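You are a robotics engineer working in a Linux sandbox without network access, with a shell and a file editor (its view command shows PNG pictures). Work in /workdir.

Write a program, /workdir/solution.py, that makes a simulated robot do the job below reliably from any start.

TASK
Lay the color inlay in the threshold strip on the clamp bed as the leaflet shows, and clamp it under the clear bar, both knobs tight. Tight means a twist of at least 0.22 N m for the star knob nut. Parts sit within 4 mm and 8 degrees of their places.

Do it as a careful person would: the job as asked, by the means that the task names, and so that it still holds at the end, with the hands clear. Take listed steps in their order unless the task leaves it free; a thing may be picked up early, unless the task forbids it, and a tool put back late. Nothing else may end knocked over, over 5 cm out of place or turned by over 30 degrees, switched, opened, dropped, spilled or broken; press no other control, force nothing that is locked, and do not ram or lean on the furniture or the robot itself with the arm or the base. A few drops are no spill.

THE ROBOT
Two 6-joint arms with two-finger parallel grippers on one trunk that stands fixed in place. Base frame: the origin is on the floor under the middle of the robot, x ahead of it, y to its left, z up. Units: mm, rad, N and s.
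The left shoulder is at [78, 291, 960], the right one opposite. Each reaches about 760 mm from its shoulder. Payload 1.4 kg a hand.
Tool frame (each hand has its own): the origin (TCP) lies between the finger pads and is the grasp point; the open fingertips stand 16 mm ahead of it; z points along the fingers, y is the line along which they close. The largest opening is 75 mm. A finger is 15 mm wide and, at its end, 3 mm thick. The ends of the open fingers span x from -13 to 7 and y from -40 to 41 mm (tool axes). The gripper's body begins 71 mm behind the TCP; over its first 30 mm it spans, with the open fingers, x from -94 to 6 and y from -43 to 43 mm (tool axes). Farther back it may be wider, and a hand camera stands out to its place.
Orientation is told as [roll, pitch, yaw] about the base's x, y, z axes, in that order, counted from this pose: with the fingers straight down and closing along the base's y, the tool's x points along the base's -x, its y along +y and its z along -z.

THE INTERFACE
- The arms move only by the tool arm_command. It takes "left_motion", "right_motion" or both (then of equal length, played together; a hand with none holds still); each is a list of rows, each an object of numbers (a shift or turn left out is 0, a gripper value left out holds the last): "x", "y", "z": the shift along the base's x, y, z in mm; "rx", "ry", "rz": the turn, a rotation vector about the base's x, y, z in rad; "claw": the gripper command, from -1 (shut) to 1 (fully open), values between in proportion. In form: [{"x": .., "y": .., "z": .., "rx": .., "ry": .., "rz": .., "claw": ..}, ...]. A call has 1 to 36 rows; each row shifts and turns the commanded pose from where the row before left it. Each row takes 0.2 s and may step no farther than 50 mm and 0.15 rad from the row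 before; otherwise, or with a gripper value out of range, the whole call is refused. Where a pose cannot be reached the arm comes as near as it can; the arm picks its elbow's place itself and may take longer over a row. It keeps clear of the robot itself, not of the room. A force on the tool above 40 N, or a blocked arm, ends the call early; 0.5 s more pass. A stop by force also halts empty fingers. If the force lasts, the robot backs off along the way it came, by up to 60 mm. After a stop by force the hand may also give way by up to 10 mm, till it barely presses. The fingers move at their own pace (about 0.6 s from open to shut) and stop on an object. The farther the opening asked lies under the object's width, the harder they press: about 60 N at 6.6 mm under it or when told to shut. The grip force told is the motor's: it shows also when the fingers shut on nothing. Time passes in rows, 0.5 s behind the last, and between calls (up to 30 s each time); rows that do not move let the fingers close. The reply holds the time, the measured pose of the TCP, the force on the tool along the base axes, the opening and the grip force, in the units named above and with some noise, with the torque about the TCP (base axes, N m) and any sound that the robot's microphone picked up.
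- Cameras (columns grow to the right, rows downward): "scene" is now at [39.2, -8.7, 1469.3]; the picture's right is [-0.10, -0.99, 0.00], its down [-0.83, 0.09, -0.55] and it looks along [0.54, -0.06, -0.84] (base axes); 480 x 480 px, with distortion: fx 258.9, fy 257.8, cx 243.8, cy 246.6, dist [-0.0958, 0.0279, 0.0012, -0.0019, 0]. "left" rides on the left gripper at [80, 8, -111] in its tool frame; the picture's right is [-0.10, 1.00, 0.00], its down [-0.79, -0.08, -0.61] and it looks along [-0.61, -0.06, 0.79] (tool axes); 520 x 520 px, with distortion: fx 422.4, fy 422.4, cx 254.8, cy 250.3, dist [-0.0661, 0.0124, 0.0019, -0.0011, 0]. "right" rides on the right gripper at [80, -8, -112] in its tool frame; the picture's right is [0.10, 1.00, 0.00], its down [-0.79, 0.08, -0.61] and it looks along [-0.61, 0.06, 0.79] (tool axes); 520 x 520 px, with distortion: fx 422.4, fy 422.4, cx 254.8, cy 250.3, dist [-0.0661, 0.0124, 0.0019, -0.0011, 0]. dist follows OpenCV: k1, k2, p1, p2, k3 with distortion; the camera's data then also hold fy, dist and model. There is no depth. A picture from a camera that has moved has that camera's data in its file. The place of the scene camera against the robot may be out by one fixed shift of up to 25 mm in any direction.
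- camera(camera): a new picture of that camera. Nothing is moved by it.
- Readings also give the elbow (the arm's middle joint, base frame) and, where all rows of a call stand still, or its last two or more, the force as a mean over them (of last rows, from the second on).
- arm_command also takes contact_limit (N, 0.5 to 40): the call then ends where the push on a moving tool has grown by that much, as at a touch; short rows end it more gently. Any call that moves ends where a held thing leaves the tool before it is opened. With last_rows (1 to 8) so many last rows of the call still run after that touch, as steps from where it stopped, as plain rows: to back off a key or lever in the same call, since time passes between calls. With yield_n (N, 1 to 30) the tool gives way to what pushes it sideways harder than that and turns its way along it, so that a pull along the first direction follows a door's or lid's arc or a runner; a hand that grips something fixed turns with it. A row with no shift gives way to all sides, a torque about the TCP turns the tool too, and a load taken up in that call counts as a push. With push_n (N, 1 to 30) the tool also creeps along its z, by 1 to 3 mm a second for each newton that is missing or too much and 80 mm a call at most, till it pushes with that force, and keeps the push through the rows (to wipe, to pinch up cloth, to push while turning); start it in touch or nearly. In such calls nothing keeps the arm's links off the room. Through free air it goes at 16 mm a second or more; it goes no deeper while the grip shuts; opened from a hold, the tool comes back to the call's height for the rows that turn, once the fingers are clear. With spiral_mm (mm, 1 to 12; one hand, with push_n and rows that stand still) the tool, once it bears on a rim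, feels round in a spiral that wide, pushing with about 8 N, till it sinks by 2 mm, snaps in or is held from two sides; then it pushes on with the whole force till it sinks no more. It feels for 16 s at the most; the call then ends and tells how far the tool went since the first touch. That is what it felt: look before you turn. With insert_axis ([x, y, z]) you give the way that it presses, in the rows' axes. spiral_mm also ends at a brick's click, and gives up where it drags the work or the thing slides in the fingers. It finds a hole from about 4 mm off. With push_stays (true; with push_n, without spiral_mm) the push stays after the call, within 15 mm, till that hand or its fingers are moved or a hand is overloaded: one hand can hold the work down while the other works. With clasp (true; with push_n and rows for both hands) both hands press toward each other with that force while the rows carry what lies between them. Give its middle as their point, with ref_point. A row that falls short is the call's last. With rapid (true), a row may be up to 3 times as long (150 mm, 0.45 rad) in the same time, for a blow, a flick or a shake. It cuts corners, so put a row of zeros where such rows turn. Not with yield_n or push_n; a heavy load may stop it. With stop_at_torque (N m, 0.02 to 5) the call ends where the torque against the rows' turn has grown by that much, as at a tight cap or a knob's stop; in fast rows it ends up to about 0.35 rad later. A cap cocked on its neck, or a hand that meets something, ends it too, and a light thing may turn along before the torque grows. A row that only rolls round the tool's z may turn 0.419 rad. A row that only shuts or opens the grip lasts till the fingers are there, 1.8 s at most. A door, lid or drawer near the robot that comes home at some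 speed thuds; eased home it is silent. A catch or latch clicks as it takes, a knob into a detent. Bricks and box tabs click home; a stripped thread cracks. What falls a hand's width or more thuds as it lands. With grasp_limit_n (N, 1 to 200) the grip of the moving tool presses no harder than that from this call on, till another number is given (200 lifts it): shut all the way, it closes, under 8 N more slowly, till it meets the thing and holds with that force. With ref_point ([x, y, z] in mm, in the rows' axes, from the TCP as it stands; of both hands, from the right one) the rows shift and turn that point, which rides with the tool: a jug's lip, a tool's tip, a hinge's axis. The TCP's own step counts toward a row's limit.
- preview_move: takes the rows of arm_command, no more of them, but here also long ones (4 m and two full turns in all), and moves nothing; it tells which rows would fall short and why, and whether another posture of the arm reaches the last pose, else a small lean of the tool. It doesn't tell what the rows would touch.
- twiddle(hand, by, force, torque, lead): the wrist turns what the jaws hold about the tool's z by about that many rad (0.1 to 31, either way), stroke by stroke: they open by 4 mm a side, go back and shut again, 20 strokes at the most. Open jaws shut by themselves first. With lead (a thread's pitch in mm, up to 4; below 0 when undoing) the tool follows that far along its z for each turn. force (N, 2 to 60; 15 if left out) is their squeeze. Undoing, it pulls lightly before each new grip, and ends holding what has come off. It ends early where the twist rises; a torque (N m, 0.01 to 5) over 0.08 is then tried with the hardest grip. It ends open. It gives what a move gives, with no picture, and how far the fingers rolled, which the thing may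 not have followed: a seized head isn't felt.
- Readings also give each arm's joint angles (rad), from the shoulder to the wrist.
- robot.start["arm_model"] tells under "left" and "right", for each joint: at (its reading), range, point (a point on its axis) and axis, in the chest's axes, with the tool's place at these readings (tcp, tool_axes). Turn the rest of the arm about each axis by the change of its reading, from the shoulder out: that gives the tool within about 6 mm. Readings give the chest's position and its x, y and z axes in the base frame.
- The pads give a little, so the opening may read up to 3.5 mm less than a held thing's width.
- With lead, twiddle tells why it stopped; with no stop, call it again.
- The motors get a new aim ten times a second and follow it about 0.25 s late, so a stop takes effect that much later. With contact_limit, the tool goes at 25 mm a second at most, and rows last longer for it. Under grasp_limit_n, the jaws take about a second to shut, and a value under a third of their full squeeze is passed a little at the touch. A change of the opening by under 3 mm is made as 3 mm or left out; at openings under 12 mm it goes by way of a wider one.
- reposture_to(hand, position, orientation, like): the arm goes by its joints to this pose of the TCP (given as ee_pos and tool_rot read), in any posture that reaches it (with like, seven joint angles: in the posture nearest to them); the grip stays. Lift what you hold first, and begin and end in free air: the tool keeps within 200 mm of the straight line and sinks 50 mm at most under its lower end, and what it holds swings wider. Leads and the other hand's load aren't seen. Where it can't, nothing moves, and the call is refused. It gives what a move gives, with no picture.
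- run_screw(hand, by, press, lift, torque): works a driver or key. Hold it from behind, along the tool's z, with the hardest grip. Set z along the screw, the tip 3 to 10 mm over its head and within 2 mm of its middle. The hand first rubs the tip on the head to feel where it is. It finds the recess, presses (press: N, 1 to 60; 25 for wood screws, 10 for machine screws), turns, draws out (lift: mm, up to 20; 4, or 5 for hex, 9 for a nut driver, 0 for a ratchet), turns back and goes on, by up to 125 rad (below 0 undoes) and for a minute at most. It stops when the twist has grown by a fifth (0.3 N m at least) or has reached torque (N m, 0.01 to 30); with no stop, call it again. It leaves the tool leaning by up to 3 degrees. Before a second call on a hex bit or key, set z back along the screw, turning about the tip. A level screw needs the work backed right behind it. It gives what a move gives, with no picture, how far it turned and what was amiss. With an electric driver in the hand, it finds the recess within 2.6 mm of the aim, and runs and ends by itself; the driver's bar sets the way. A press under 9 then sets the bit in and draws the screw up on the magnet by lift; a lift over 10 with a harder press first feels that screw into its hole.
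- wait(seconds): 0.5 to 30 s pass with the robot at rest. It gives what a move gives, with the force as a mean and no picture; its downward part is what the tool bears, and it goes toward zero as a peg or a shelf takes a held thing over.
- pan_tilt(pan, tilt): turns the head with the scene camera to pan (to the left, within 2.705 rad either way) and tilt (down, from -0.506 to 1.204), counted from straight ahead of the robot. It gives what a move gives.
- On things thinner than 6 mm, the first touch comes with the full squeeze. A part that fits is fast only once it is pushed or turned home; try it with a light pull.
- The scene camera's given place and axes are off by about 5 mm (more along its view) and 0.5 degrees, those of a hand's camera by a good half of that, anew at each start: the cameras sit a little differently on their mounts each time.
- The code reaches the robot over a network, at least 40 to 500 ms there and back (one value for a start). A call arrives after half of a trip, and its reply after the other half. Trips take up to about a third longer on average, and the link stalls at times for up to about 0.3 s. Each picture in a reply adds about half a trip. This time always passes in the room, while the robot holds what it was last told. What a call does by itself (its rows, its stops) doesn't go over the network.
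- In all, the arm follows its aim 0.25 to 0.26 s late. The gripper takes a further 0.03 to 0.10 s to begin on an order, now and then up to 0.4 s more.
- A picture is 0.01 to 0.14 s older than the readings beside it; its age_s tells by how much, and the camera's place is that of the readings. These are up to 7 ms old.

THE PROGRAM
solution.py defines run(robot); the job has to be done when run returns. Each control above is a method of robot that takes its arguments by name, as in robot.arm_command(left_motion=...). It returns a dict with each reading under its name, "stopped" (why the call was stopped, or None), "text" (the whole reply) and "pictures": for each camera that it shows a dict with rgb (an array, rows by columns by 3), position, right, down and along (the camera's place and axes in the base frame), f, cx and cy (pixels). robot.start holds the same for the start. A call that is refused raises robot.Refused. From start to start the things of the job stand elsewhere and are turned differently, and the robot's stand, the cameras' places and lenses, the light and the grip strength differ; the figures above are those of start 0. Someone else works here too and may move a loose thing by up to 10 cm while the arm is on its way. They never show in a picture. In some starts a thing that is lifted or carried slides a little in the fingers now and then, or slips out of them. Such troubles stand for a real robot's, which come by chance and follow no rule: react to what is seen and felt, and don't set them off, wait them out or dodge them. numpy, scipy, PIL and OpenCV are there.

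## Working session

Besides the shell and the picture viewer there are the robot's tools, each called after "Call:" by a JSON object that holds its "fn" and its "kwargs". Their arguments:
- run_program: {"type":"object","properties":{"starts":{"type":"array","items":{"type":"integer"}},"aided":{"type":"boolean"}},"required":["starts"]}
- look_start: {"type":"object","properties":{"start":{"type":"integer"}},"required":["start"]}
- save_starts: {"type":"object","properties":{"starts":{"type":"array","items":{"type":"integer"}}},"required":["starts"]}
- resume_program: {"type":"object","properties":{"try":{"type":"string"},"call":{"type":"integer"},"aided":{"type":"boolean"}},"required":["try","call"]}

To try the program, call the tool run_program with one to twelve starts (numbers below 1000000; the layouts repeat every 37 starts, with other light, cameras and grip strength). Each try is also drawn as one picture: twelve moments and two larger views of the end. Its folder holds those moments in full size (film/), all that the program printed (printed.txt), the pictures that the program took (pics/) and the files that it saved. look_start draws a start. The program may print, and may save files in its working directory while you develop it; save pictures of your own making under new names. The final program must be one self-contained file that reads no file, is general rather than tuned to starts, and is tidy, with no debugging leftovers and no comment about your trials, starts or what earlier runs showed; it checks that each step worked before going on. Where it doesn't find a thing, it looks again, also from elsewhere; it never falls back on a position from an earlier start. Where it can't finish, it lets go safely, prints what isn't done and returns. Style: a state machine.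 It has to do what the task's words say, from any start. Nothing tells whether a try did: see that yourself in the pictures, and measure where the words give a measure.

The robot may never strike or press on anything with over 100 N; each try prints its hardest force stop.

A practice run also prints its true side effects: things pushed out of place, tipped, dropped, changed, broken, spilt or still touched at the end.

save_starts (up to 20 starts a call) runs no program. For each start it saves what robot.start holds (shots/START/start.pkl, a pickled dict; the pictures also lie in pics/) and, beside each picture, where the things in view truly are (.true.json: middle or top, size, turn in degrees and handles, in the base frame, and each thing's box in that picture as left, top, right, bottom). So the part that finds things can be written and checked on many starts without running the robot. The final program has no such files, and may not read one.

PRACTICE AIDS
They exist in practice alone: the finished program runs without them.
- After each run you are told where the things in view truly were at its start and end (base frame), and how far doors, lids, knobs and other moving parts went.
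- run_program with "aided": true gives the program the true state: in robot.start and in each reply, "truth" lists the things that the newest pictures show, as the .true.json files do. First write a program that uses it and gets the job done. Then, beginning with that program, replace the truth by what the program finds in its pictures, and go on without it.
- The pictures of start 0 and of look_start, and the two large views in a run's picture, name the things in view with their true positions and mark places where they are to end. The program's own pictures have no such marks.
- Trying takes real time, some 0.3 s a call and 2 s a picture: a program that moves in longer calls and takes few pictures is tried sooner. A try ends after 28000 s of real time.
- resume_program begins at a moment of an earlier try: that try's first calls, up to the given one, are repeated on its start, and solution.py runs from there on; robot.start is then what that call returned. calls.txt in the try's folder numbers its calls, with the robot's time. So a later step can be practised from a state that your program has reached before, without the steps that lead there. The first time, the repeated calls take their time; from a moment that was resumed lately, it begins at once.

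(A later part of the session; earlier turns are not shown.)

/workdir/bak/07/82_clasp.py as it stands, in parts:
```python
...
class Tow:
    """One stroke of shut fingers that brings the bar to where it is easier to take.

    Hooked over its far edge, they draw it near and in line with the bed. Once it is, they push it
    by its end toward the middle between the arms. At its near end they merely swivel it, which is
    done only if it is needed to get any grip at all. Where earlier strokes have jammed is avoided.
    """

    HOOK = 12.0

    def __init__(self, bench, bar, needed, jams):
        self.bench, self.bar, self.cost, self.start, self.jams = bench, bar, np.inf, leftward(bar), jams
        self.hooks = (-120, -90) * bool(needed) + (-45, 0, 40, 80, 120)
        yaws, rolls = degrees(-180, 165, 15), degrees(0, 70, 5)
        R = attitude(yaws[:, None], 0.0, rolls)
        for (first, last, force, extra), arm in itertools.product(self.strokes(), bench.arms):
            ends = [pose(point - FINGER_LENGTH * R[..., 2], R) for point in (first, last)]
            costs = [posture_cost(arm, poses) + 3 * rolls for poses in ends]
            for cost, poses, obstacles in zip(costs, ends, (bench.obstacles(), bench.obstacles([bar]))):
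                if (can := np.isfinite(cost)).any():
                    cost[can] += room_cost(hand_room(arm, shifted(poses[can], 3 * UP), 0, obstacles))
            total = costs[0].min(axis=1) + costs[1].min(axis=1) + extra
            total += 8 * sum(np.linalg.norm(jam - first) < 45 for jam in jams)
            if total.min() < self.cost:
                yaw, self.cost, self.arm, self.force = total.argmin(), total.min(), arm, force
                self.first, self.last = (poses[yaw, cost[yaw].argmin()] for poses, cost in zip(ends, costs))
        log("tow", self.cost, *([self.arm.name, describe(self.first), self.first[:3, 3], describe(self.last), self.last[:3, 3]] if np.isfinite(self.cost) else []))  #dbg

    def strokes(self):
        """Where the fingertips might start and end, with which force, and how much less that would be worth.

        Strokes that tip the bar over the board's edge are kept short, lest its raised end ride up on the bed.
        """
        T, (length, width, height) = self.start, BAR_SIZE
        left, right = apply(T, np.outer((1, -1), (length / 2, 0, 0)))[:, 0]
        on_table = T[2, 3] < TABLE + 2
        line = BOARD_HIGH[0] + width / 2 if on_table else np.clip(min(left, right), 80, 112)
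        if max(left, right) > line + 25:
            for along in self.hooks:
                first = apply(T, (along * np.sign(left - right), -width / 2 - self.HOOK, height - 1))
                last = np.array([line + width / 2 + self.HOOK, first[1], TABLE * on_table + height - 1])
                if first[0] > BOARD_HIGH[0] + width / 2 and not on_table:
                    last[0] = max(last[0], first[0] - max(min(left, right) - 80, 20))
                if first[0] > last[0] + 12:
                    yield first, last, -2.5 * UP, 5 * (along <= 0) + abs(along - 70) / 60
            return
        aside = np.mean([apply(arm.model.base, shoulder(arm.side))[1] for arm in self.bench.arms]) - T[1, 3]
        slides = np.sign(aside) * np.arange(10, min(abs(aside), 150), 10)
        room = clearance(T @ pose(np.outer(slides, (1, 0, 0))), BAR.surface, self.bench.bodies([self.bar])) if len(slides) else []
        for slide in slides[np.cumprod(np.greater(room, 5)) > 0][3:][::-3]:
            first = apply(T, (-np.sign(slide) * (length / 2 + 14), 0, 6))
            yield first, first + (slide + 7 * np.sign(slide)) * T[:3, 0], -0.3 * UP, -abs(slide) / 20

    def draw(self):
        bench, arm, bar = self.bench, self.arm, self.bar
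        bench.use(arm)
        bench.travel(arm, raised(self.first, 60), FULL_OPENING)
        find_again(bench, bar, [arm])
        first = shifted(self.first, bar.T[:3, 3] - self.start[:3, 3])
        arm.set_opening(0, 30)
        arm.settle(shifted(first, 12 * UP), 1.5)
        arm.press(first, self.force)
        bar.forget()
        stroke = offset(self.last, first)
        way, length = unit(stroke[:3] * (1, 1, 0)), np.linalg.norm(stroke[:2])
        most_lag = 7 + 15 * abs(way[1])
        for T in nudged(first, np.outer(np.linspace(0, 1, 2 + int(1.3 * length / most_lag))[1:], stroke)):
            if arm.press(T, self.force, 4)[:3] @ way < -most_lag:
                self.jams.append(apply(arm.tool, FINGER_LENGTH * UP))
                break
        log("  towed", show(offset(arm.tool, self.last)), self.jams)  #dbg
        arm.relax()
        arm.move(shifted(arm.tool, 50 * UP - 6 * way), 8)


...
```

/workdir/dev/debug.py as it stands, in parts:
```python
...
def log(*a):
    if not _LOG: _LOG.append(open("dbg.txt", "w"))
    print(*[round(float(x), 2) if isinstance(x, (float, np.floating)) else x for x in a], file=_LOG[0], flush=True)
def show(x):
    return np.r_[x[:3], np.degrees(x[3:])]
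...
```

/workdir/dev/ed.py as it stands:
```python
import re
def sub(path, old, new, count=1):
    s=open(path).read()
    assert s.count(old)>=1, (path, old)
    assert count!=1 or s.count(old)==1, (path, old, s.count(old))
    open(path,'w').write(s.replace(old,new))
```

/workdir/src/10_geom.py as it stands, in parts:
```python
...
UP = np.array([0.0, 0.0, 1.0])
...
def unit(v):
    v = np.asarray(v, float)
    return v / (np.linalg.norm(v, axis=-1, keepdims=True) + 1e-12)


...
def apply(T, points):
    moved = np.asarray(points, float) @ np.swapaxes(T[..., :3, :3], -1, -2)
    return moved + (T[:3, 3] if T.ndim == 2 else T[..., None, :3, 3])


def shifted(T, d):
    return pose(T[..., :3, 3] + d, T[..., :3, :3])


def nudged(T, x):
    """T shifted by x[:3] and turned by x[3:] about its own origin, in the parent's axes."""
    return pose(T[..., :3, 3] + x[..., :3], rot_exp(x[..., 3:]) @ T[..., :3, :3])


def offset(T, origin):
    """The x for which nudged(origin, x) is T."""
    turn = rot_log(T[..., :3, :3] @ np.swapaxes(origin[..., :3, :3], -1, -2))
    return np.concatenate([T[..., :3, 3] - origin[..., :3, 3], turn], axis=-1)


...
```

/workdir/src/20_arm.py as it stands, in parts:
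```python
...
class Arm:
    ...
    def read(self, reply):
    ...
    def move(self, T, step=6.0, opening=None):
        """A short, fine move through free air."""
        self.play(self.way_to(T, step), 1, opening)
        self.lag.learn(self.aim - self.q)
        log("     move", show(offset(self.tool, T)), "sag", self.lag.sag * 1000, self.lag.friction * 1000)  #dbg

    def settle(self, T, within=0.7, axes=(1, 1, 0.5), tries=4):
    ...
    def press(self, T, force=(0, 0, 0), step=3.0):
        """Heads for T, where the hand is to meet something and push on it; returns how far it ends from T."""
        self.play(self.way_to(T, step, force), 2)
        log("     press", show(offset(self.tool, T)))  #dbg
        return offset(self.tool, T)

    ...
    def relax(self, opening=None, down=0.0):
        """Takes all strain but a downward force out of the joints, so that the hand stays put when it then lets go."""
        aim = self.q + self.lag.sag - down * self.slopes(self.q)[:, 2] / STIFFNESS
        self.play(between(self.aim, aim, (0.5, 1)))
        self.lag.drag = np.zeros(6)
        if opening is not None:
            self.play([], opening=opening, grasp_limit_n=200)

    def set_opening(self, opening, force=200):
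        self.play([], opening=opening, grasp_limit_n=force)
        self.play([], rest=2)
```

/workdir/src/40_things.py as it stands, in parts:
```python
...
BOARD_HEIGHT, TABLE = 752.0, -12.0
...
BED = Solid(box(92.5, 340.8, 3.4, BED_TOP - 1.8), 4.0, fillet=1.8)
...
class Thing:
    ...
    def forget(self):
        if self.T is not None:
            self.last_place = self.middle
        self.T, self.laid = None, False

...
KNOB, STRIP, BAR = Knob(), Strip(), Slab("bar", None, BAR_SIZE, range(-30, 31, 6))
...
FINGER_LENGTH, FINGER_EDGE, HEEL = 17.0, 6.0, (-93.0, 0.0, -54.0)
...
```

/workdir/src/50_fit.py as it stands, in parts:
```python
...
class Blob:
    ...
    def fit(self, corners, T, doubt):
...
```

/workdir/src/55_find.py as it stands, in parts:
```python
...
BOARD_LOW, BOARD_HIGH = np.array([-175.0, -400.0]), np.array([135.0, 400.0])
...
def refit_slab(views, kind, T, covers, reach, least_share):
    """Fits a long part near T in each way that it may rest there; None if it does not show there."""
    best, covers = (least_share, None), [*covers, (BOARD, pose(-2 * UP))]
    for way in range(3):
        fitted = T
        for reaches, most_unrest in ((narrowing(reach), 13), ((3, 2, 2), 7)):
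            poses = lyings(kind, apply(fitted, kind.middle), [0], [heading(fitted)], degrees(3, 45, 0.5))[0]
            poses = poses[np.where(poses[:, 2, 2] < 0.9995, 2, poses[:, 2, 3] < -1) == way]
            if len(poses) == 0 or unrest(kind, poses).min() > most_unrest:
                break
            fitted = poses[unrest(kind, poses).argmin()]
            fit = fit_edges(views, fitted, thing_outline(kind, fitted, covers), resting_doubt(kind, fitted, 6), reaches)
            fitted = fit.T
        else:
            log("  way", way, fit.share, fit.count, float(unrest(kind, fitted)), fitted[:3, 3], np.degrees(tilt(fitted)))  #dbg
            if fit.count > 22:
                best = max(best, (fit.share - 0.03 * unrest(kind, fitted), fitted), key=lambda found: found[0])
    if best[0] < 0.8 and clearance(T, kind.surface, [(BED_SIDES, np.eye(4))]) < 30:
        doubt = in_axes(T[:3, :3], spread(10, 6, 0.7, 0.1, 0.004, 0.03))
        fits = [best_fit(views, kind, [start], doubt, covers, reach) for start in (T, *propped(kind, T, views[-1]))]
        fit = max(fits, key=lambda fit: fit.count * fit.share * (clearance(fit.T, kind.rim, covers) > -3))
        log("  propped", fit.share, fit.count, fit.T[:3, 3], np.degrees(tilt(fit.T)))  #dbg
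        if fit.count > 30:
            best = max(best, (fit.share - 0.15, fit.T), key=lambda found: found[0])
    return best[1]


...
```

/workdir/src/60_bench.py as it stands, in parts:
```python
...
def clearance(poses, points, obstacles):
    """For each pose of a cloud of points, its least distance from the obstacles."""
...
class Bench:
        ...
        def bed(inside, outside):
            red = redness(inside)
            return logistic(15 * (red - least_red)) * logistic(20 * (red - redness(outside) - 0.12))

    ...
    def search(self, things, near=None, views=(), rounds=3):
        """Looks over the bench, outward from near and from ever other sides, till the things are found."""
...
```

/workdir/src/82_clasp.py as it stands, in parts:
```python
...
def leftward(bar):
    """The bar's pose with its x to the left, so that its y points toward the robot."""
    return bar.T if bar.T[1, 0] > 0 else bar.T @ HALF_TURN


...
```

```bash
cd /workdir && cat src/80_work.py
```

```text
# ----------------------------------------------------------------- handling

STRIP_PLACE = shifted(ACROSS, BED_TOP * UP)
BAR_PLACE = shifted(STRIP_PLACE, (GROOVE_FLOOR + PIECE_HEIGHT) * UP)
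KEPT_DOWN = 1.3


def screwed(T, angle):
    """A knob's pose after turning it down its thread by an angle, or by each of several."""
    return T @ pose(np.multiply.outer(angle, -UP * PITCH / math.tau), rot_z(-angle))


def flush(kind, in_hand):
    """The pose in the hand that a thing takes if the pads square it up."""
    jaw = max(kind.jaws, key=lambda jaw: abs(in_hand[1, :3] @ jaw.axis))
    axis = in_hand[:3, :3] @ jaw.axis
    grip = apply(inverse(in_hand), 12 * UP) * (1, 0, 1) if kind.long else jaw.centre
    R = rot_exp(np.cross(axis, (0, np.sign(axis[1]), 0))) @ in_hand[:3, :3]
    return pose(apply(in_hand, grip) * (1, 0, 1) - R @ grip, R)


class Worker:
    """The single acts of the job: taking a thing, putting it down, laying it in its place."""

    def __init__(self, bench):
        self.bench = bench
        self.strip = bench.all_of(STRIP)[0]

    def place_of(self, kind, place):
        if kind is KNOB:
            return pose((0, STUD_PLACE * (1 - 2 * place), STUD_TOP))
        return self.strip.T @ kind.seats[place] if kind in PIECES else STRIP_PLACE if kind is STRIP else BAR_PLACE

    def remeasure(self, thing, view):
        """Fits a resting thing anew in a picture; it is forgotten if it is not there.

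        A small part is recognised afresh, unless the way that it was thought to lie suits the picture better.
        """
        kind, before, covers = thing.kind, thing.T, self.bench.covers([thing])
        self.bench.notice(view, thing)
        if kind.long:
            thing.forget()
            thing.T = refit_slab([view], kind, before, covers, 14, 0.6)
        elif not thing.laid:
            old, *new = (best_fit([view], kind, [T], resting_doubt(kind, T), covers, 5) for T in (before, thing.T) if T is not None)
            log("  refit", old.share, old.count, show(offset(old.T, before)), [(round(fit.share, 2), fit.count) for fit in new])  #dbg
            if old.count > 15 and old.share > (new[0].share + 0.1 if new else 0.5):
                thing.T = old.T

    def grasp(self, planner):
        """Looks closely at the thing and closes a hand on it. Returns the plan that was followed."""
        bench, thing, looked = self.bench, planner.thing, None
        for _ in range(4):
            plan = planner.pick(looked)
            if plan is None:
                if not thing.laid:
                    self.drag_clear(thing)
                raise Setback(f"no grip on the {thing.kind.name} is in reach")
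            arm = plan.arm
            log("plan", thing.kind.name, arm.name, plan.cost, describe(plan.T), plan.T[:3, 3], plan.opening)  #dbg
            if looked is arm and np.all(np.less(distance(raised(plan.T, 45), arm.tool), (30, 0.35))):
                break
            bench.use(arm)
            bench.travel(arm, raised(plan.T, 45), FULL_OPENING)
            self.remeasure(thing, bench.look(arm))
            if thing.T is None:
                planner.tried.append(plan.T)
                raise Setback(f"the {thing.kind.name} is not where it was")
            looked = arm
        planner.tried.append(plan.T)
        arm.move(raised(plan.T, 17), 10, plan.opening)
        arm.settle(raised(plan.T, 11), 1.5)
        if np.linalg.norm(arm.press(plan.T, step=4)[:3]) > 1.3:
            arm.press(plan.T)
        arm.relax()
        if offset(arm.tool, plan.T)[2] > 2:
            arm.press(shifted(plan.T, -UP))
        log("  at grip", show(offset(arm.tool, plan.T)))  #dbg
        arm.set_opening(0, thing.kind.force)
        log("  closed", arm.opening, show(offset(arm.tool, plan.T)))  #dbg
        if not max(6, plan.opening - (50 if thing.kind.long else 28)) < arm.opening < plan.opening - 3:
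            self.release(arm, plan.opening)
            raise Setback(f"the grip on the {thing.kind.name} missed")
        return plan

    def take(self, planner):
        """Grips and lifts the thing. Returns the arm that holds it."""
        bench, thing, plan = self.bench, planner.thing, self.grasp(planner)
        arm, unswung = plan.arm, inverse(plan.arm.tool) @ thing.T
        arm.held, arm.in_hand = thing, inverse(arm.tool) @ plan.swung
        if thing.kind.long:
            arm.lag.load_changed()
        arm.move(shifted(arm.tool, (36 if thing.kind.long else 30) * UP))
        self.fit_held(arm, [bench.look(arm)], [unswung, flush(thing.kind, arm.in_hand)], 0.25 if thing.kind is BAR else 0.45)
        return arm

    def fit_held(self, arm, views, others=(), least_share=0.45):
        """Measures how the held thing sits in the hand, starting from how it last did and from some other poses."""
        thing, kind, starts = arm.held, arm.held.kind, [arm.in_hand, *others]
        turn = 0.02 if kind.long else 2.5 / kind.radius
        doubt = in_axes(arm.tool[:3, :3], spread(2.5, 1.5, 2, turn / 3, turn / 2, turn / 2))
        fit = best_fit(views, kind, arm.tool @ np.array(starts), doubt, self.bench.covers([thing]), 10)
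        if fit.share < 0.7 and not kind.long:
            x, z, dip = grid((0, -4, 4), (0, 4), np.radians((0, -12, 12, -25, 25)))
            slid = pose(np.c_[x, 0 * x, z + 12], rot_y(dip)) @ pose(-12 * UP) @ arm.in_hand
            other = best_fit(views, kind, arm.tool @ slid, doubt, self.bench.covers([thing]), 6)
            fit = other if other.share > fit.share + 0.15 else fit
        log("  held", fit.share, fit.count, "moved", show(offset(inverse(arm.tool) @ fit.T, arm.in_hand)), "opening", arm.opening)  #dbg
        if arm.opening < 6 or fit.share < least_share:
            raise Setback(f"the {kind.name} does not sit in the hand as it should")
        thing.T, arm.in_hand = fit.T, inverse(arm.tool) @ fit.T

    def release(self, arm, opening=None, rise=40):
        """Opens the fingers a little and draws the hand up."""
        self.bench.carry(arm)
        if arm.held and arm.held.kind.long:
            arm.lag.unload()
        arm.relax(down=KEPT_DOWN * bool(arm.held))
        arm.set_opening(arm.opening + 11 if opening is None else opening)
        arm.held = None
        arm.move(raised(arm.tool, rise), 8)
        arm.play([], 3, FULL_OPENING)

    def back_off(self, arm):
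        """Draws a hand up from where it was stopped; what it has lost is forgotten, and what is stuck is let go."""
        arm.play([], 2)
        self.bench.carry(arm)
        if arm.held and arm.opening < 6:
            arm.held.forget()
            arm.held = None
            arm.lag.unload()
        T = arm.tool
        if not arm.held:
            if T[2, 3] < STUD_TOP + 40 and arm.opening < FULL_OPENING - 5:
                self.release(arm)
            elif T[2, 3] < STUD_TOP:
                arm.move(raised(T, 30), 8)
        elif arm.model.joints(shifted(T, 25 * UP))[1] and arm.press(shifted(T, 25 * UP))[2] < -14:
            arm.press(T)
            self.release(arm)

    def put_aside(self, arm, planner):
        """Puts the held thing down at the board's front, as upright as the hand can turn it.

        A long thing that touches down with one end is pressed on, so that it swivels level in the grip.
        """
        bench, thing = self.bench, arm.held
        cost, poses = planner.staging(arm, arm.in_hand[None])
        if not np.isfinite(cost[0]):
            raise Setback(f"there is no place to put the {thing.kind.name} down")
        log("stage", cost[0], describe(poses[0]), poses[0][:3, 3], np.degrees(tilt(poses[0] @ arm.in_hand)))  #dbg
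        bench.use(arm)
        bench.travel(arm, shifted(poses[0], 25 * UP))
        bench.look(arm)
        arm.move(shifted(poses[0], 10 * UP))
        arm.press(shifted(poses[0], -UP), -0.5 * UP)
        flat = shifted(poses[0], (6 - apply(poses[0], finger_points(arm.opening))[:, 2].min()) * UP)
        if thing.kind.long and flat[2, 3] < poses[0][2, 3] - 10 and arm.model.joints(flat, 0.02)[1]:
            arm.press(flat, step=5)
            arm.in_hand = inverse(flat) @ pose(thing.T[:3, 3] * (1, 1, 0), rot_z(heading(thing.T)))
        self.release(arm)
        self.remeasure(thing, bench.look(arm))

    def set_down(self, arm):
        """Lowers the held thing over the front of the board till it touches, and lets go."""
        with contextlib.suppress(Setback):
            self.bench.travel(arm, pose((STAGE[0][0], arm.tool[1, 3], STUD_TOP + 60), arm.tool[:3, :3]))
        with contextlib.suppress(Setback):
            while arm.tool[2, 3] > TABLE and arm.press(shifted(arm.tool, -12 * UP))[2] < 5:
                pass
        self.release(arm)

    def hand_at(self, arm, T, height=0.0):
        return shifted(T, np.multiply.outer(height, UP)) @ inverse(arm.in_hand)

    def post_observer(self, arm, point):
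        """Brings the other hand to where its camera sees a point near the busy one. Returns the hands that look."""
        bench, other = self.bench, self.bench.other(arm)
        T = bench.vantage(other, point, 220, None, 0.6, arm)
        if T is None:
            return [arm]
        bench.travel(other, T, FULL_OPENING)
        return [arm, other]

    def lay_slab(self, arm, goal, clear):
        """Brings the strip or the bar over its pins or studs, lines it up under both cameras and lowers it."""
        bench, thing = self.bench, arm.held
        spare = -drooping(arm.in_hand, thing.kind.corners)[:, 2].min() * np.array([1, 0.5, 0])
        hovers = self.hand_at(arm, goal, STUD_TOP + 12 - goal[2, 3] + spare)
        bench.travel(arm, hovers[np.argmax(arm.model.joints(hovers, 0.02)[1] | (spare <= 0))])
        ends = np.outer((1, -1), (thing.kind.size[0] / 2 - 18, 0, 0))
        lookers = self.post_observer(arm, np.array([0, arm.side * ends[0, 0], goal[2, 3] + clear + 15]))
        slid = [arm.in_hand @ pose((slide, 0, 0)) for slide in range(-72, 73, 8)]
        dipped = [arm.in_hand @ inverse(grip) @ pose(R=rot_y(dip)) @ grip for dip in np.radians((-9, -6, -3, 3, 6, 9))
                  for grip in [pose(-inverse(arm.in_hand)[:3, 3] * (1, 0, 0))]]
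        self.fit_held(arm, [bench.look(looker) for looker in lookers], [*slid, *dipped, flush(thing.kind, arm.in_hand)])

        def height():
            bench.carry(arm)
            log("  ends", apply(inverse(goal) @ thing.T, ends).ravel())  #dbg
            return apply(thing.T, ends)[:, 2].max() - goal[2, 3]

        turns = np.linspace(0, 2 * math.tau, 20)
        rattle = np.c_[np.c_[np.cos(turns), np.sin(turns)] * 1.5 * np.sin(turns / 4)[:, None] ** 2, np.full(20, -2.0)]
        for aside in [(0, 0), (0, 0), (0, 3), (0, -3), (2, 0), (-2, 0), (0, 6), (0, -6)]:
            aim = shifted(goal, (*aside, 0))
            arm.move(self.hand_at(arm, aim, clear + 6))
            self.fit_held(arm, [bench.look(looker) for looker in lookers])
            log("  over", show(offset(thing.T, goal)))  #dbg
            arm.settle(self.hand_at(arm, aim, clear + 3), 0.6)
            arm.press(self.hand_at(arm, aim, clear - 7), -UP)
            if height() < clear - 3:
                arm.follow(self.hand_at(arm, aim, np.maximum(np.linspace(clear - 7, 7 - clear, 20), 0)), rattle, 2)
                self.fit_held(arm, [bench.look(looker) for looker in lookers])
                if height() < max(3, clear - 7):
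                    self.release(arm)
                    thing.T = STRIP_PLACE if thing is self.strip else goal
                    return
        raise Setback(f"the {thing.kind.name} does not go down in its place")

    def tamp(self, point, force, drag=None):
        """Presses down on a point with shut fingers, which may then drag it along. Returns how far above it they bore."""
        bench, ways = self.bench, []
        R = attitude(*grid(degrees(-180, 165, 15), degrees(-42, 42, 14), degrees(-45, 45, 15)))
        poses = pose(point - fingertips(R, 1.0), R)
        for arm in bench.arms:
            cost = np.maximum(posture_cost(arm, poses), posture_cost(arm, shifted(poses, 45 * UP)))
            cost += room_cost(hand_room(arm, shifted(poses, 5 * UP), 0, bench.obstacles()))
            ways.append((cost.min(), arm, poses[cost.argmin()]))
        cost, arm, T = min(ways, key=lambda way: way[0])
        if not np.isfinite(cost):
            raise Setback("no finger reaches there")
        bench.use(arm)
        bench.travel(arm, shifted(T, 45 * UP), FULL_OPENING)
        bench.look(arm)
        arm.set_opening(0, 30)
        arm.move(shifted(T, 24 * UP))
        height = arm.press(T, -force * UP)[2]
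        if drag is not None:
            arm.press(shifted(T, drag), -force * UP)
        arm.relax()
        arm.move(shifted(arm.tool, 40 * UP), 8)
        arm.play([], 3, FULL_OPENING)
        log("  tamped", point, describe(T), height)  #dbg
        return height

    def drag_clear(self, thing):
        """Draws a thing that no grip can get round into the open."""
        ways = 25 * rot_z(degrees(0, 330, 30))[:, :, 0]
        obstacles = [(BED, np.eye(4)), *self.bench.bodies([thing])]
        room = clearance(shifted(thing.T, ways + 2 * UP), thing.kind.surface, obstacles) - 0.05 * ways[:, 0]
        top = apply(thing.T, thing.kind.crowns[(thing.kind.rests[:, 2] @ thing.T[2, :3]).argmax()])
        self.tamp(top, 6 if thing.kind.long else 2, ways[room.argmax()])
        thing.forget()

    def bar_is_seated(self, bar):
        """Whether the bar lies round its studs and flat on the pieces, by a look at both ends, and if in doubt by feel."""
        bench, ends = self.bench, np.outer((1, -1), (STUD_PLACE, 0, 0))
        views = [bench.look_at(bench.nearest_arm(end), end, 220, None, 0.6) for end in apply(BAR_PLACE, ends)]
        views, covers = [view for view in views if view], bench.covers([bar])
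        starts = [BAR_PLACE @ pose((a + b) / 2 * UP, rot_y((b - a) / (2 * STUD_PLACE)))
                  for a, b in itertools.product((0, 6, 12, 19), repeat=2)]
        fit = best_fit(views, BAR, starts, spread(2, 2, 2, 0.015, 0.01, 0.01), covers, 8)
        off = abs(apply(fit.T, ends) - apply(BAR_PLACE, ends)).max()
        log("  bar", fit.share, fit.count, (apply(fit.T, ends) - apply(BAR_PLACE, ends)).ravel())  #dbg
        seated = fit.share > 0.45 and off < 2.5
        if not seated and best_fit(views, BAR, [BAR_PLACE], spread(1, 1, 1, 0.003, 0.003, 0.003), covers, 3).share > 0.25:
            seated = all([-6 < self.tamp(point, 3) < 2.5 for point in apply(BAR_PLACE, 0.7 * ends + BAR_SIZE[2] * UP)])
        bar.T = BAR_PLACE if seated else fit.T
        return seated

    def start_knob(self, arm, goal):
        """Sets a knob on its stud and gives it one stroke, till a light pull shows that the thread has it."""
        bench, knob = self.bench, arm.held
        bench.travel(arm, self.hand_at(arm, goal, HOVER))
        for aside in [(0, 0), (0, 0), (2.5, 0), (-2.5, 0), (0, 2.5), (0, -2.5)]:
            aim = shifted(goal, (*aside, 0))
            arm.move(self.hand_at(arm, aim, 9))
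            self.fit_held(arm, [bench.look(arm)])
            arm.settle(self.hand_at(arm, aim, 3))
            if arm.press(self.hand_at(arm, aim, -1), -2 * UP)[2] > 5:
                raise Setback("something is in the way of the knob")
            turns = np.linspace(0, STROKE, 25)
            turns = turns[np.cumprod(arm.model.joints(self.hand_at(arm, screwed(aim, turns)), 0.02)[1] | (turns < 0.5)) > 0]
            arm.follow(self.hand_at(arm, screwed(aim, turns), -1), -2 * UP)
            T = arm.tool
            if arm.press(T, 3 * UP)[2] < 4:
                arm.press(T)
                self.release(arm, rise=HOVER)
                knob.T = screwed(goal, turns[-1])
                return
            arm.follow(self.hand_at(arm, aim @ pose(R=rot_z(-turns[::-1])), 9))
        raise Setback("the knob does not take its thread")

    def knob_is_on(self, view, knob):
        """Whether the knob that was let go shows upright on its stud; if it does, its turn is taken from the picture."""
        fit = best_fit([view], KNOB, screwed(knob.T, np.radians((0, -15, 15))), spread(1, 1, 1, 0.01, 0.01, 0.2),
                       self.bench.covers([knob]), 6)
        log("  knob", fit.share, fit.count, show(offset(fit.T, knob.T)))  #dbg
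        if fit.share < 0.4:
            return False
        knob.T = screwed(knob.T, -offset(fit.T, knob.T)[5])
        return True

    def fit_inlay(self, view):
        """Fits the strip and the pieces in it as one body, so that they agree with this picture."""
        bench, parts = self.bench, [self.strip] + self.bench.inlaid()
        outlines = [(part.in_strip, thing_outline(part.kind, part.T, bench.covers([part]))) for part in parts]

        def outline(view, eye, reach):
            for M, own in outlines:
                for points, tangents, out, likeness in own(view, apply(inverse(M), eye), reach):
                    yield apply(M, points), tangents @ M[:3, :3].T, out @ M[:3, :3].T, likeness

        starts = [(self.strip.T, narrowing(8)), *((shifted(STRIP_PLACE, (0, y, 0)), (4, 2, 2)) for y in (-1.5, 0, 1.5))]
        doubt = spread(0.7, 0.7, 0.3, 0.002, 0.002, 0.005)
        fit = max((fit_edges([view], T, outline, doubt, reaches, STRIP_PLACE) for T, reaches in starts), key=lambda fit: fit.count)
        log("  inlay", fit.share, fit.count, show(offset(fit.T, STRIP_PLACE)))  #dbg
        if fit.share > 0.5:
            for part in parts:
                part.T = fit.T @ part.in_strip
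        return fit

    def lay_piece(self, arm, goal):
        """Sets a piece into the groove by feel, and lets go once a picture shows it between the walls.

        It comes down tipped, a little aside and inward of its seat, so that its near edge is sure to
        enter. That edge is drawn against its wall, the piece is levelled and slid out to its neighbour.
        Where the fingers lean so far that their heels straddle the inlay, those are kept over its middle.
        """
        bench, piece, kind = self.bench, arm.held, arm.held.kind
        seat = inverse(self.strip.T) @ goal
        inward, slides = inward_of(seat), np.arange(-2, 12, 0.25)
        ends = [(solid, self.strip.T) for solid in STRIP.solids[3:]]
        ends += [(laid.kind.solids[0], self.strip.T @ laid.in_strip) for laid in bench.inlaid()]
        room = clearance(self.strip.T @ shifted(seat, np.outer(slides, inward)), kind.rim, ends)
        gap, home, snug = slides[np.minimum(room, 4).argmax()], slides[(room > 0).argmax()], room.max() < 4
        near_side, heel = -np.sign(goal[0, 1]), apply(inverse(arm.in_hand), HEEL)
        outward, to_wall = -self.strip.T[:3, :3] @ inward, near_side * goal[:3, 1]
        swivel = -1 / heel[0] if heel[2] < PIECE_HEIGHT + 6 else 0.0

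        def hand(height, aside, slide, tip=math.radians(4.5)):
            across = -near_side * aside
            T = pose((kind.slant * across, across, height), rot_z(swivel * across) @ rot_x(-near_side * tip))
            return self.hand_at(arm, self.strip.T @ shifted(seat, slide * inward) @ T)

        log("  gap", gap, home, room.max(), heel)  #dbg
        bench.travel(arm, hand(40, 2.5, gap))
        for aside, along in ((2.5, 0), (2.5, 0), (1.5, 1), (3.5, -1), (1.0, 1.8), (2.5, -1.8), (2.0, 0)):
            arm.move(hand(18, aside, gap + along))
            view = bench.look(arm)
            self.fit_inlay(view)
            self.fit_held(arm, [view])
            arm.settle(hand(16, aside, gap + along), 0.8 if snug else 1.5)
            if not snug:
                arm.settle(hand(7, aside, gap + along), 1.0)
            if arm.press(hand(1, aside, gap + along), -1.0 * UP)[2] > 5:
                continue
            arm.press(hand(1.2, -0.5, gap + along), 1.6 * to_wall - 0.7 * UP)
            if snug:
                arm.press(hand(0.4, -0.5, gap + along, math.radians(1)), 1.7 * to_wall - UP)
            arm.press(hand(0, -0.5, gap + along, 0), 0.8 * to_wall - 1.8 * UP)
            for push in (1.6, 2.8):
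                arm.press(hand(0, 0, gap if snug else home, 0), push * outward * (not snug) - UP)
                arm.relax(down=KEPT_DOWN)
                self.fit_inlay(bench.look(arm))
                off = apply(inverse(self.strip.T), piece.T[:3, 3]) - seat[:3, 3]
                log("  set", off @ inward, off)  #dbg
                if snug or off @ inward < 1.6 or abs(off[1]) > 1.5:
                    break
            piece.gap = off @ inward
            if abs(off[1]) < 1.5 and off[2] < 3 and -3 < piece.gap < gap + 2:
                return self.release(arm)
        raise Setback(f"the {kind.name} does not go into the groove")

    def slide(self, piece, gap):
        """Slides a laid piece along the groove, with those in its way, till it has the gap. Returns the arm."""
        arm, way = self.grasp(Planner(self.bench, piece, piece.T)).arm, gap - piece.gap
        along, start = np.sign(way) * self.strip.T[:3, :3] @ inward_of(piece.seat), arm.tool
        for force in (0.0, 0.3, 0.6, 1.0, 1.6, 2.4):
            if arm.press(shifted(start, abs(way) * along), force * along + 0.2 * UP)[:3] @ along > -0.7:
                break
        piece.gap = gap
        self.release(arm)
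        return arm

    def shows_seated(self, piece, view):
        """Whether a piece looks like lying in its seat, and no more like riding on either rim."""
        inward, covers, fits = inward_of(piece.seat), self.bench.covers([piece]), []
        seat, doubt = self.strip.T @ piece.seat, spread(0.4, 2, 0.15, 0.003, 0.003, 0.02)
        for side, slide, aside in [*itertools.product([0], (0, 2.5, 5), [0]), *itertools.product((1, -1), (0, 4), (1.2, 3, 5, 8))]:
            T = self.strip.T @ shifted(piece.seat, slide * inward) @ pose((0, side * aside, 1.5 * abs(side)), rot_x(0.1 * side))
            fit = fit_edges([view], T, thing_outline(piece.kind, T, covers), doubt, (3, 2, 2))
            aside = apply(inverse(seat), fit.T[:3, 3])[1]
            possible = side * aside > 0.3 if side else abs(aside) < 1.2
            fits.append((fit.count * fit.share * possible, fit))
        (worth, seated), (riding, _) = (max(some, key=lambda found: found[0]) for some in (fits[:3], fits[3:]))
        piece.gap = (seated.T[:3, 3] - seat[:3, 3]) @ self.strip.T[:3, :3] @ inward
        log("  lies", seated.share, seated.count, "ratio", riding / (worth + 1e-6), "slide", piece.gap)  #dbg
        return seated.share > 0.6 and riding < 1.22 * worth and piece.gap > -1.8

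    def piece_is_seated(self, piece, view):
        """Whether the piece shows in its seat in this picture, or else in one from the front, where riding shows best."""
        if self.shows_seated(piece, view):
            return True
        view = self.bench.look_at(self.bench.nearest_arm(piece.middle), piece.middle, 190, 0.0, 0.55)
        return bool(view and self.fit_inlay(view) and self.shows_seated(piece, view))

    def check_piece(self, arm, piece):
        """Whether a piece that was just let go lies in its seat; those outward of it can be no farther from theirs."""
        piece.T, view = self.strip.T @ piece.in_strip, self.bench.look(arm)
        self.fit_inlay(view)
        if not self.piece_is_seated(piece, view):
            return False
        for other in self.bench.inlaid():
            if other.seat[0, 3] / piece.seat[0, 3] > 1:
                other.gap = min(other.gap, piece.gap)
            other.T = self.strip.T @ other.in_strip
        return True
```

```bash
cd /workdir && ls runs | tail -30; grep -v '^     move' runs/043_start44/dbg.txt | grep -E 'BAR|way |propped|SETBACK|STOPPED|clasp|tow' | cut -c1-230 | sed -n 1,90p
```

```text
039_start3
039_start4
039_start5
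039_start9
040_start11
040_start15
040_start16
040_start18
040_start19
040_start3
040_start37
040_start41
040_start42
040_start44
040_start45
040_start50
041_start44
042_start44
043_start0
043_start10
043_start12
043_start18
043_start37
043_start4
043_start44
043_start46
043_start47
043_start49
043_start7
043_start9
  way 0 0.87 1837 1.32 [-165.3  -73.1   -1. ] 0.13
  way 2 0.52 916 4.51 [-159.8  -72.5    6.5] 44.47
  way 2 0.97 1733 0.78 [162.3 -65.3  -3.5] 8.87
  BAR [163.2 -65.3   2.4] 102.61 8.87 [([729.0, -85.0, 754.0], -77.0, 9)]
clasp inf
tow 6.59 right y-90 l0 r45 [ 168.1 -105.4    7.8] y-90 l0 r35 [-43.1   0.    5.7]
  way 2 1.0 134 0.56 [163.7 -67.8  -4.1] 7.96
  towed [ 12.8  -5.3 -15.5  -0.6  -2.2  -0.4]
  way 1 1.0 138 0.16 [157.9 -69.2 -11.8] 0.0
  way 2 0.66 167 1.62 [152.7 -66.1  -6.3] 17.47
  BAR [157.9 -69.2  -5.8] 91.35 0.0 [([724.0, -89.0, 746.0], -89.0, 0)]
clasp 3.37 [-99.2 -45.    3.2] 12.0 ['y0 l0 r-48', 'y180 l0 r40']
  way 1 0.79 42 0.03 [158.2 -69.7 -12. ] 0.0
  way 2 0.97 66 1.08 [156.4 -68.9 -10.3] 1.63
  way 1 0.98 64 1.25 [156.7 -69.1 -12.3] 0.1
  way 2 0.17 14 0.09 [151.8 -66.5  -5.2] 16.85
  clasp [-0.5 -2.9 -0.9 -0.6  0.1 -0.8] [-1.   5.6 -1.8  1.1 -0.2  1.1]
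  clasp [ -5.3  -2.4 -15.1  -0.2   1.8  -0.9] [ -5.1   6.5 -11.6   0.8   1.3   1.3]
  clasp [ -6.4  -2.3 -15.7  -0.    2.3  -0.8] [ -5.1   6.6 -11.8   0.6   1.4   1.2]
  clasp [ -9.8 -43.6   6.8  -5.   -0.3  -6.8] [-5.2 41.9  4.4  4.9  0.1  6.4]
  clasp [-2.1  6.8 -5.8 -0.2  0.8 -0.5] [ 0.7 -6.7 -1.4  0.2  0.1  0.5]
SETBACK the bar slipped from between the hands
  way 0 0.29 37 0.0 [ 69.9 -59.9  -0. ] 0.0
  propped 0.61 144 [ 61.4 -51.7   9.9] 38.11
  BAR [ 65.1 -51.7  14.6] 89.73 38.11 [([631.0, -88.0, 767.0], -90.0, 38)]
clasp 2.77 [-101.7  -45.    10.5] 38.11 ['y0 l0 r-63', 'y180 l0 r60']
  way 0 0.34 21 0.0 [ 63.1 -51.7   0. ] 0.0
  propped 0.6 49 [ 60.5 -53.8  10.6] 37.69
SETBACK the bar is not where it was
  way 0 0.8 117 0.0 [ 56.7 -59.5  -0. ] 0.0
  propped 0.89 226 [ 61.9 -51.3   9.9] 37.2
  BAR [ 56.7 -59.5   6. ] 89.79 0.0 [([631.0, -88.0, 767.0], -90.0, 38)]
clasp inf
tow 7.25 left y-90 l0 r30 [ 52.3 100.5  12. ] y-90 l0 r25 [ 1.4 60.   0.5]
  way 0 0.21 15 0.01 [ 47.8 -66.   -0. ] 0.0
  propped 0.23 32 [ 50. -32.  20.] 0.51
SETBACK the bar is not where it was
  way 0 0.8 117 0.0 [ 56.7 -59.4  -0. ] 0.0
  propped 0.89 227 [ 61.8 -51.3   9.9] 37.19
  BAR [ 56.7 -59.4   6. ] 89.79 0.0 [([631.0, -88.0, 767.0], -90.0, 38)]
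clasp inf
tow 7.19 left y-90 l0 r30 [ 52.3 100.6  12. ] y-90 l0 r25 [ 1.4 60.   0.5]
  way 0 0.28 20 0.01 [ 54.4 -67.3   0. ] 0.0
  propped 0.41 58 [ 49.7 -33.7  20. ] 0.69
SETBACK the bar is not where it was
  way 0 0.8 117 0.01 [ 56.6 -59.5  -0. ] 0.0
  propped 0.89 227 [ 61.8 -51.4   9.9] 37.17
  BAR [ 56.6 -59.5   6. ] 89.79 0.0 [([631.0, -88.0, 767.0], -90.0, 38)]
clasp inf
tow 7.34 left y-90 l0 r30 [ 52.1 100.5  12. ] y-90 l0 r25 [ 1.4 60.   0.5]
  way 0 0.91 68 0.0 [ 62.7 -68.2   0. ] 0.0
  towed [ 3.3 -8.6 -5.1 -1.3 -0.5 -1. ]
  way 0 0.8 115 0.01 [ 56.5 -50.    0. ] 0.0
  propped 0.91 231 [ 61.6 -43.7   9.9] 37.17
  BAR [ 56.5 -50.    6. ] 90.1 0.0 [([631.0, -80.0, 767.0], -90.0, 38)]
clasp inf
tow 6.02 right y-90 l0 r15 [  51.8 -210.    12. ] y-90 l0 r25 [-1.3 50.  -0.6]
  way 0 0.48 24 0.0 [ 63.  -51.7   0. ] 0.0
  propped 0.06 6 [ 132.4 -122.2   30. ] 3.41
  towed [12.8 -5.7  4.5  0.1 -2.9 -1.1]
  way 0 0.45 67 0.01 [ 62.4 -66.4  -0. ] 0.0
  propped 0.76 192 [ 61.5 -72.    9.9] 38.63
  BAR [ 65.2 -72.1  14.5] 89.61 38.63 [([631.0, -79.0, 768.0], -91.0, 40)]
clasp 4.08 [-101.7  -45.    10.7] 38.63 ['y0 l0 r-63', 'y180 l0 r55']
  way 0 0.41 25 0.0 [ 62.2 -68.1  -0. ] 0.0
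  propped 0.45 37 [ 59.4 -78.1  11.4] 38.5
SETBACK the bar is not where it was
  way 0 0.45 68 0.01 [ 62.5 -66.8  -0. ] 0.0
  propped 0.77 195 [ 61.4 -76.2   9.9] 38.62
  BAR [ 65.1 -76.3  14.6] 89.59 38.62 [([631.0, -79.0, 768.0], -91.0, 40)]
clasp inf
tow 0.13 right y-75 l0 r25 [ 65.  -76.3  22.4] y-75 l0 r30 [ -1.4  69.6 -10.9]
  way 0 0.86 74 0.0 [ 61.8 -72.8  -0. ] 0.0
  towed [ 6.8 -5.8  1.7 -0.  -0.8 -1.1]
  way 0 0.81 116 0.0 [ 56.2 -48.5   0. ] 0.0
  BAR [ 56.2 -48.5   6. ] 90.0 0.0 [([631.0, -78.0, 767.0], -90.0, 37)]
clasp inf
tow inf
SETBACK no grip on the bar is in reach
  way 0 0.81 116 0.01 [ 56.2 -48.3  -0. ] 0.0
  BAR [ 56.2 -48.3   6. ] 89.97 0.0 [([631.0, -78.0, 767.0], -90.0, 37)]
clasp inf
tow inf
SETBACK no grip on the bar is in reach
  way 0 0.8 115 0.01 [ 56.2 -48.4  -0. ] 0.0
  BAR [ 56.2 -48.4   6. ] 90.0 0.0 [([632.0, -78.0, 767.0], -90.0, 37)]
clasp inf
tow inf
   STOPPED stopped in row 7 (right hand): the force on the tool passed its limit at 47 N (the readings are from after the stop); the commanded pose is now the measured one
SETBACK a move was stopped in row 7 (right hand): the force on the tool passed its limit at 47 N (the readings are from after the stop); the commanded pose is now the measured one
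```

```bash
cd /workdir && mkdir -p bak/08_topdrag && cp src/*.py bak/08_topdrag/ && cp bak/07/82_clasp.py bak/07/90_job.py src/ && python3 - <<'EOF'
exec(open('dev/ed.py').read())
p='src/82_clasp.py'
sub(p,'''    Hooked over its far edge, they draw it near and in line with the bed. Once it is, they push it
    by its end toward the middle between the arms. At its near end they merely swivel it, which is
    done only if it is needed to get any grip at all. Where earlier strokes have jammed is avoided.
    """

    HOOK = 12.0
''','''    Hooked over its far edge, they draw it near and in line with the bed; on the table they may bear
    on its top instead, which takes less reach. Once it is in line, they push it by its end toward the
    middle between the arms. At its near end they merely swivel it, which is done only if it is needed
    to get any grip at all. The places where earlier strokes have jammed are avoided.
    """

    HOOK, DRAG = 12.0, np.array([-1.4, 0.0, -4.0])
''')
sub(p,'''        self.hooks = (-120, -90) * bool(needed) + (-45, 0, 40, 80, 120)
''','''        self.spots = (-120, -90) * bool(needed) + (-45, 0, 40, 80, 120)
''')
sub(p,'''            for along in self.hooks:
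                first = apply(T, (along * np.sign(left - right), -width / 2 - self.HOOK, height - 1))
                last = np.array([line + width / 2 + self.HOOK, first[1], TABLE * on_table + height - 1])
                if first[0] > BOARD_HIGH[0] + width / 2 and not on_table:
                    last[0] = max(last[0], first[0] - max(min(left, right) - 80, 20))
                if first[0] > last[0] + 12:
                    yield first, last, -2.5 * UP, 5 * (along <= 0) + abs(along - 70) / 60
            return
''','''            holds = [(width / 2 + self.HOOK, height - 1, -2.5 * UP, 0)] + [(-5, height + 2, self.DRAG, 2)] * int(on_table)
            for along, (beyond, level, force, extra) in itertools.product(self.spots, holds):
                first = apply(T, (along * np.sign(left - right), -beyond, level))
                last = np.array([line + beyond, first[1], TABLE * on_table + level])
                if first[0] > BOARD_HIGH[0] + width / 2 and not on_table:
                    last[0] = max(last[0], first[0] - max(min(left, right) - 80, 20))
                if first[0] > last[0] + 12:
                    yield first, last, force, extra + 5 * (along <= 0) + abs(along - 70) / 60
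            return
''')
sub(p,'''        first = shifted(self.first, bar.T[:3, 3] - self.start[:3, 3])
        arm.set_opening(0, 30)
        arm.settle(shifted(first, 12 * UP), 1.5)
        arm.press(first, self.force)
        bar.forget()
        stroke = offset(self.last, first)
        way, length = unit(stroke[:3] * (1, 1, 0)), np.linalg.norm(stroke[:2])
        most_lag = 7 + 15 * abs(way[1])
        for T in nudged(first, np.outer(np.linspace(0, 1, 2 + int(1.3 * length / most_lag))[1:], stroke)):
            if arm.press(T, self.force, 4)[:3] @ way < -most_lag:
                self.jams.append(apply(arm.tool, FINGER_LENGTH * UP))
                break
        log("  towed", show(offset(arm.tool, self.last)), self.jams)  #dbg
        arm.relax()
        arm.move(shifted(arm.tool, 50 * UP - 6 * way), 8)
''','''        before, jam = leftward(bar), None
        first = shifted(self.first, before[:3, 3] - self.start[:3, 3])
        arm.set_opening(0, 30)
        arm.settle(shifted(first, 12 * UP), 1.5)
        arm.press(first, self.force * UP)
        bar.forget()
        stroke = offset(self.last, first)
        way, length = unit(stroke[:3] * (1, 1, 0)), np.linalg.norm(stroke[:2])
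        most_lag = 7 + 15 * abs(way[1])
        for T in nudged(first, np.outer(np.linspace(0, 1, 2 + int(1.3 * length / most_lag))[1:], stroke)):
            if arm.press(T, self.force, 4)[:3] @ way < -most_lag:
                jam = arm.tool
                break
        log("  towed", show(offset(arm.tool, self.last)), self.force, jam is not None)  #dbg
        arm.relax()
        arm.move(shifted(arm.tool, 50 * UP - 6 * way), 8)
        bench.search([bar], bar.last_place)
        if bar.T is not None and abs(apply(leftward(bar), BAR.corners) - apply(before, BAR.corners)).max() < 6:
            jam = self.first
        if jam is not None:
            self.jams.append(apply(jam, FINGER_LENGTH * UP))
''')
p='src/55_find.py'
sub(p,'''            if fit.count > 22:
''','''            if fit.count > 22 and clearance(fitted, kind.rim, [(BED, np.eye(4))]) > -4:
''')
sub(p,"(fit.share - 0.15, fit.T)","(fit.share - 0.1, fit.T)")
EOF
sed -n 18,100p src/82_clasp.py; cat dev/barmc.py | head -40
```

```text
class Tow:
    """One stroke of shut fingers that brings the bar to where it is easier to take.

    Hooked over its far edge, they draw it near and in line with the bed; on the table they may bear
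    on its top instead, which takes less reach. Once it is in line, they push it by its end toward the
    middle between the arms. At its near end they merely swivel it, which is done only if it is needed
    to get any grip at all. The places where earlier strokes have jammed are avoided.
    """

    HOOK, DRAG = 12.0, np.array([-1.4, 0.0, -4.0])

    def __init__(self, bench, bar, needed, jams):
        self.bench, self.bar, self.cost, self.start, self.jams = bench, bar, np.inf, leftward(bar), jams
        self.spots = (-120, -90) * bool(needed) + (-45, 0, 40, 80, 120)
        yaws, rolls = degrees(-180, 165, 15), degrees(0, 70, 5)
        R = attitude(yaws[:, None], 0.0, rolls)
        for (first, last, force, extra), arm in itertools.product(self.strokes(), bench.arms):
            ends = [pose(point - FINGER_LENGTH * R[..., 2], R) for point in (first, last)]
            costs = [posture_cost(arm, poses) + 3 * rolls for poses in ends]
            for cost, poses, obstacles in zip(costs, ends, (bench.obstacles(), bench.obstacles([bar]))):
                if (can := np.isfinite(cost)).any():
                    cost[can] += room_cost(hand_room(arm, shifted(poses[can], 3 * UP), 0, obstacles))
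            total = costs[0].min(axis=1) + costs[1].min(axis=1) + extra
            total += 8 * sum(np.linalg.norm(jam - first) < 45 for jam in jams)
            if total.min() < self.cost:
                yaw, self.cost, self.arm, self.force = total.argmin(), total.min(), arm, force
                self.first, self.last = (poses[yaw, cost[yaw].argmin()] for poses, cost in zip(ends, costs))
        log("tow", self.cost, *([self.arm.name, describe(self.first), self.first[:3, 3], describe(self.last), self.last[:3, 3]] if np.isfinite(self.cost) else []))  #dbg

    def strokes(self):
        """Where the fingertips might start and end, with which force, and how much less that would be worth.

        Strokes that tip the bar over the board's edge are kept short, lest its raised end ride up on the bed.
        """
        T, (length, width, height) = self.start, BAR_SIZE
        left, right = apply(T, np.outer((1, -1), (length / 2, 0, 0)))[:, 0]
        on_table = T[2, 3] < TABLE + 2
        line = BOARD_HIGH[0] + width / 2 if on_table else np.clip(min(left, right), 80, 112)
        if max(left, right) > line + 25:
            holds = [(width / 2 + self.HOOK, height - 1, -2.5 * UP, 0)] + [(-5, height + 2, self.DRAG, 2)] * int(on_table)
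            for along, (beyond, level, force, extra) in itertools.product(self.spots, holds):
                first = apply(T, (along * np.sign(left - right), -beyond, level))
                last = np.array([line + beyond, first[1], TABLE * on_table + level])
                if first[0] > BOARD_HIGH[0] + width / 2 and not on_table:
                    last[0] = max(last[0], first[0] - max(min(left, right) - 80, 20))
                if first[0] > last[0] + 12:
                    yield first, last, force, extra + 5 * (along <= 0) + abs(along - 70) / 60
            return
        aside = np.mean([apply(arm.model.base, shoulder(arm.side))[1] for arm in self.bench.arms]) - T[1, 3]
        slides = np.sign(aside) * np.arange(10, min(abs(aside), 150), 10)
        room = clearance(T @ pose(np.outer(slides, (1, 0, 0))), BAR.surface, self.bench.bodies([self.bar])) if len(slides) else []
        for slide in slides[np.cumprod(np.greater(room, 5)) > 0][3:][::-3]:
            first = apply(T, (-np.sign(slide) * (length / 2 + 14), 0, 6))
            yield first, first + (slide + 7 * np.sign(slide)) * T[:3, 0], -0.3 * UP, -abs(slide) / 20

    def draw(self):
        bench, arm, bar = self.bench, self.arm, self.bar
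        bench.use(arm)
        bench.travel(arm, raised(self.first, 60), FULL_OPENING)
        find_again(bench, bar, [arm])
        before, jam = leftward(bar), None
        first = shifted(self.first, before[:3, 3] - self.start[:3, 3])
        arm.set_opening(0, 30)
        arm.settle(shifted(first, 12 * UP), 1.5)
        arm.press(first, self.force * UP)
        bar.forget()
        stroke = offset(self.last, first)
        way, length = unit(stroke[:3] * (1, 1, 0)), np.linalg.norm(stroke[:2])
        most_lag = 7 + 15 * abs(way[1])
        for T in nudged(first, np.outer(np.linspace(0, 1, 2 + int(1.3 * length / most_lag))[1:], stroke)):
            if arm.press(T, self.force, 4)[:3] @ way < -most_lag:
                jam = arm.tool
                break
        log("  towed", show(offset(arm.tool, self.last)), self.force, jam is not None)  #dbg
        arm.relax()
        arm.move(shifted(arm.tool, 50 * UP - 6 * way), 8)
        bench.search([bar], bar.last_place)
        if bar.T is not None and abs(apply(leftward(bar), BAR.corners) - apply(before, BAR.corners)).max() < 6:
            jam = self.first
        if jam is not None:
            self.jams.append(apply(jam, FINGER_LENGTH * UP))

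exec(open('/workdir/dev/fake.py').read())
INL=True
def prep(s):
    b=fake_bench(s); b.all_of(STRIP)[0].T=STRIP_PLACE; b.all_of(STRIP)[0].laid=True
    for k in PIECES:
        for t,seat in zip(b.all_of(k),k.seats): t.T=STRIP_PLACE@seat; t.laid=True
    return b
def rest(x,y,yaw):
    T,_=lyings(BAR,np.array([x,y,0.]),[0],[np.radians(yaw)],degrees(3,30,1)); return T[unrest(BAR,T).argmin()]
def report(tag,b):
    bar=b.all_of(BAR)[0]; t0=time.time(); pl=Planner(b,bar,BAR_PLACE); p=pl.pick(); t1=time.time(); c=Clasp(b,pl)
    s='-'
    if p:
        ih=inverse(p.T)@p.swung
        s='%.1f %s %s sw%d sh%d lay%.1f'%(p.cost,p.arm.name[0],desc(p.T),np.degrees(wrap(heading(p.swung)-heading(bar.T))),inverse(ih)[0,3],pl.laying(p.arm,ih[None])[0][0])
    print(tag,np.rint(bar.middle[:2]),round(np.degrees(heading(bar.T))%180),'|',s,'| clasp %.1f'%c.cost,*([c.landing[:2,3],round(np.degrees(tilt(c.landing))),[describe(h) for h in c.holds]] if c.cost<99 else []),'t %.1f %.1f'%(t1-t0,time.time()-t1),flush=True)
    if min(p.cost if p else 99,c.cost)>EASY:
        t=Tow(b,bar,min(p.cost if p else 99,c.cost)>16,[]); print(tag,'    tow %.1f'%t.cost,*([t.arm.name[0],describe(t.first),t.first[:3,3],describe(t.last),t.last[:3,3]] if t.cost<99 else []),flush=True)
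    return p,c
if __name__=='__main__' and len(sys.argv)<2:
    for s in range(20):
        b=prep(s)
        if b.all_of(BAR)[0].T is not None: report((s,BEDS[s]),b)
```

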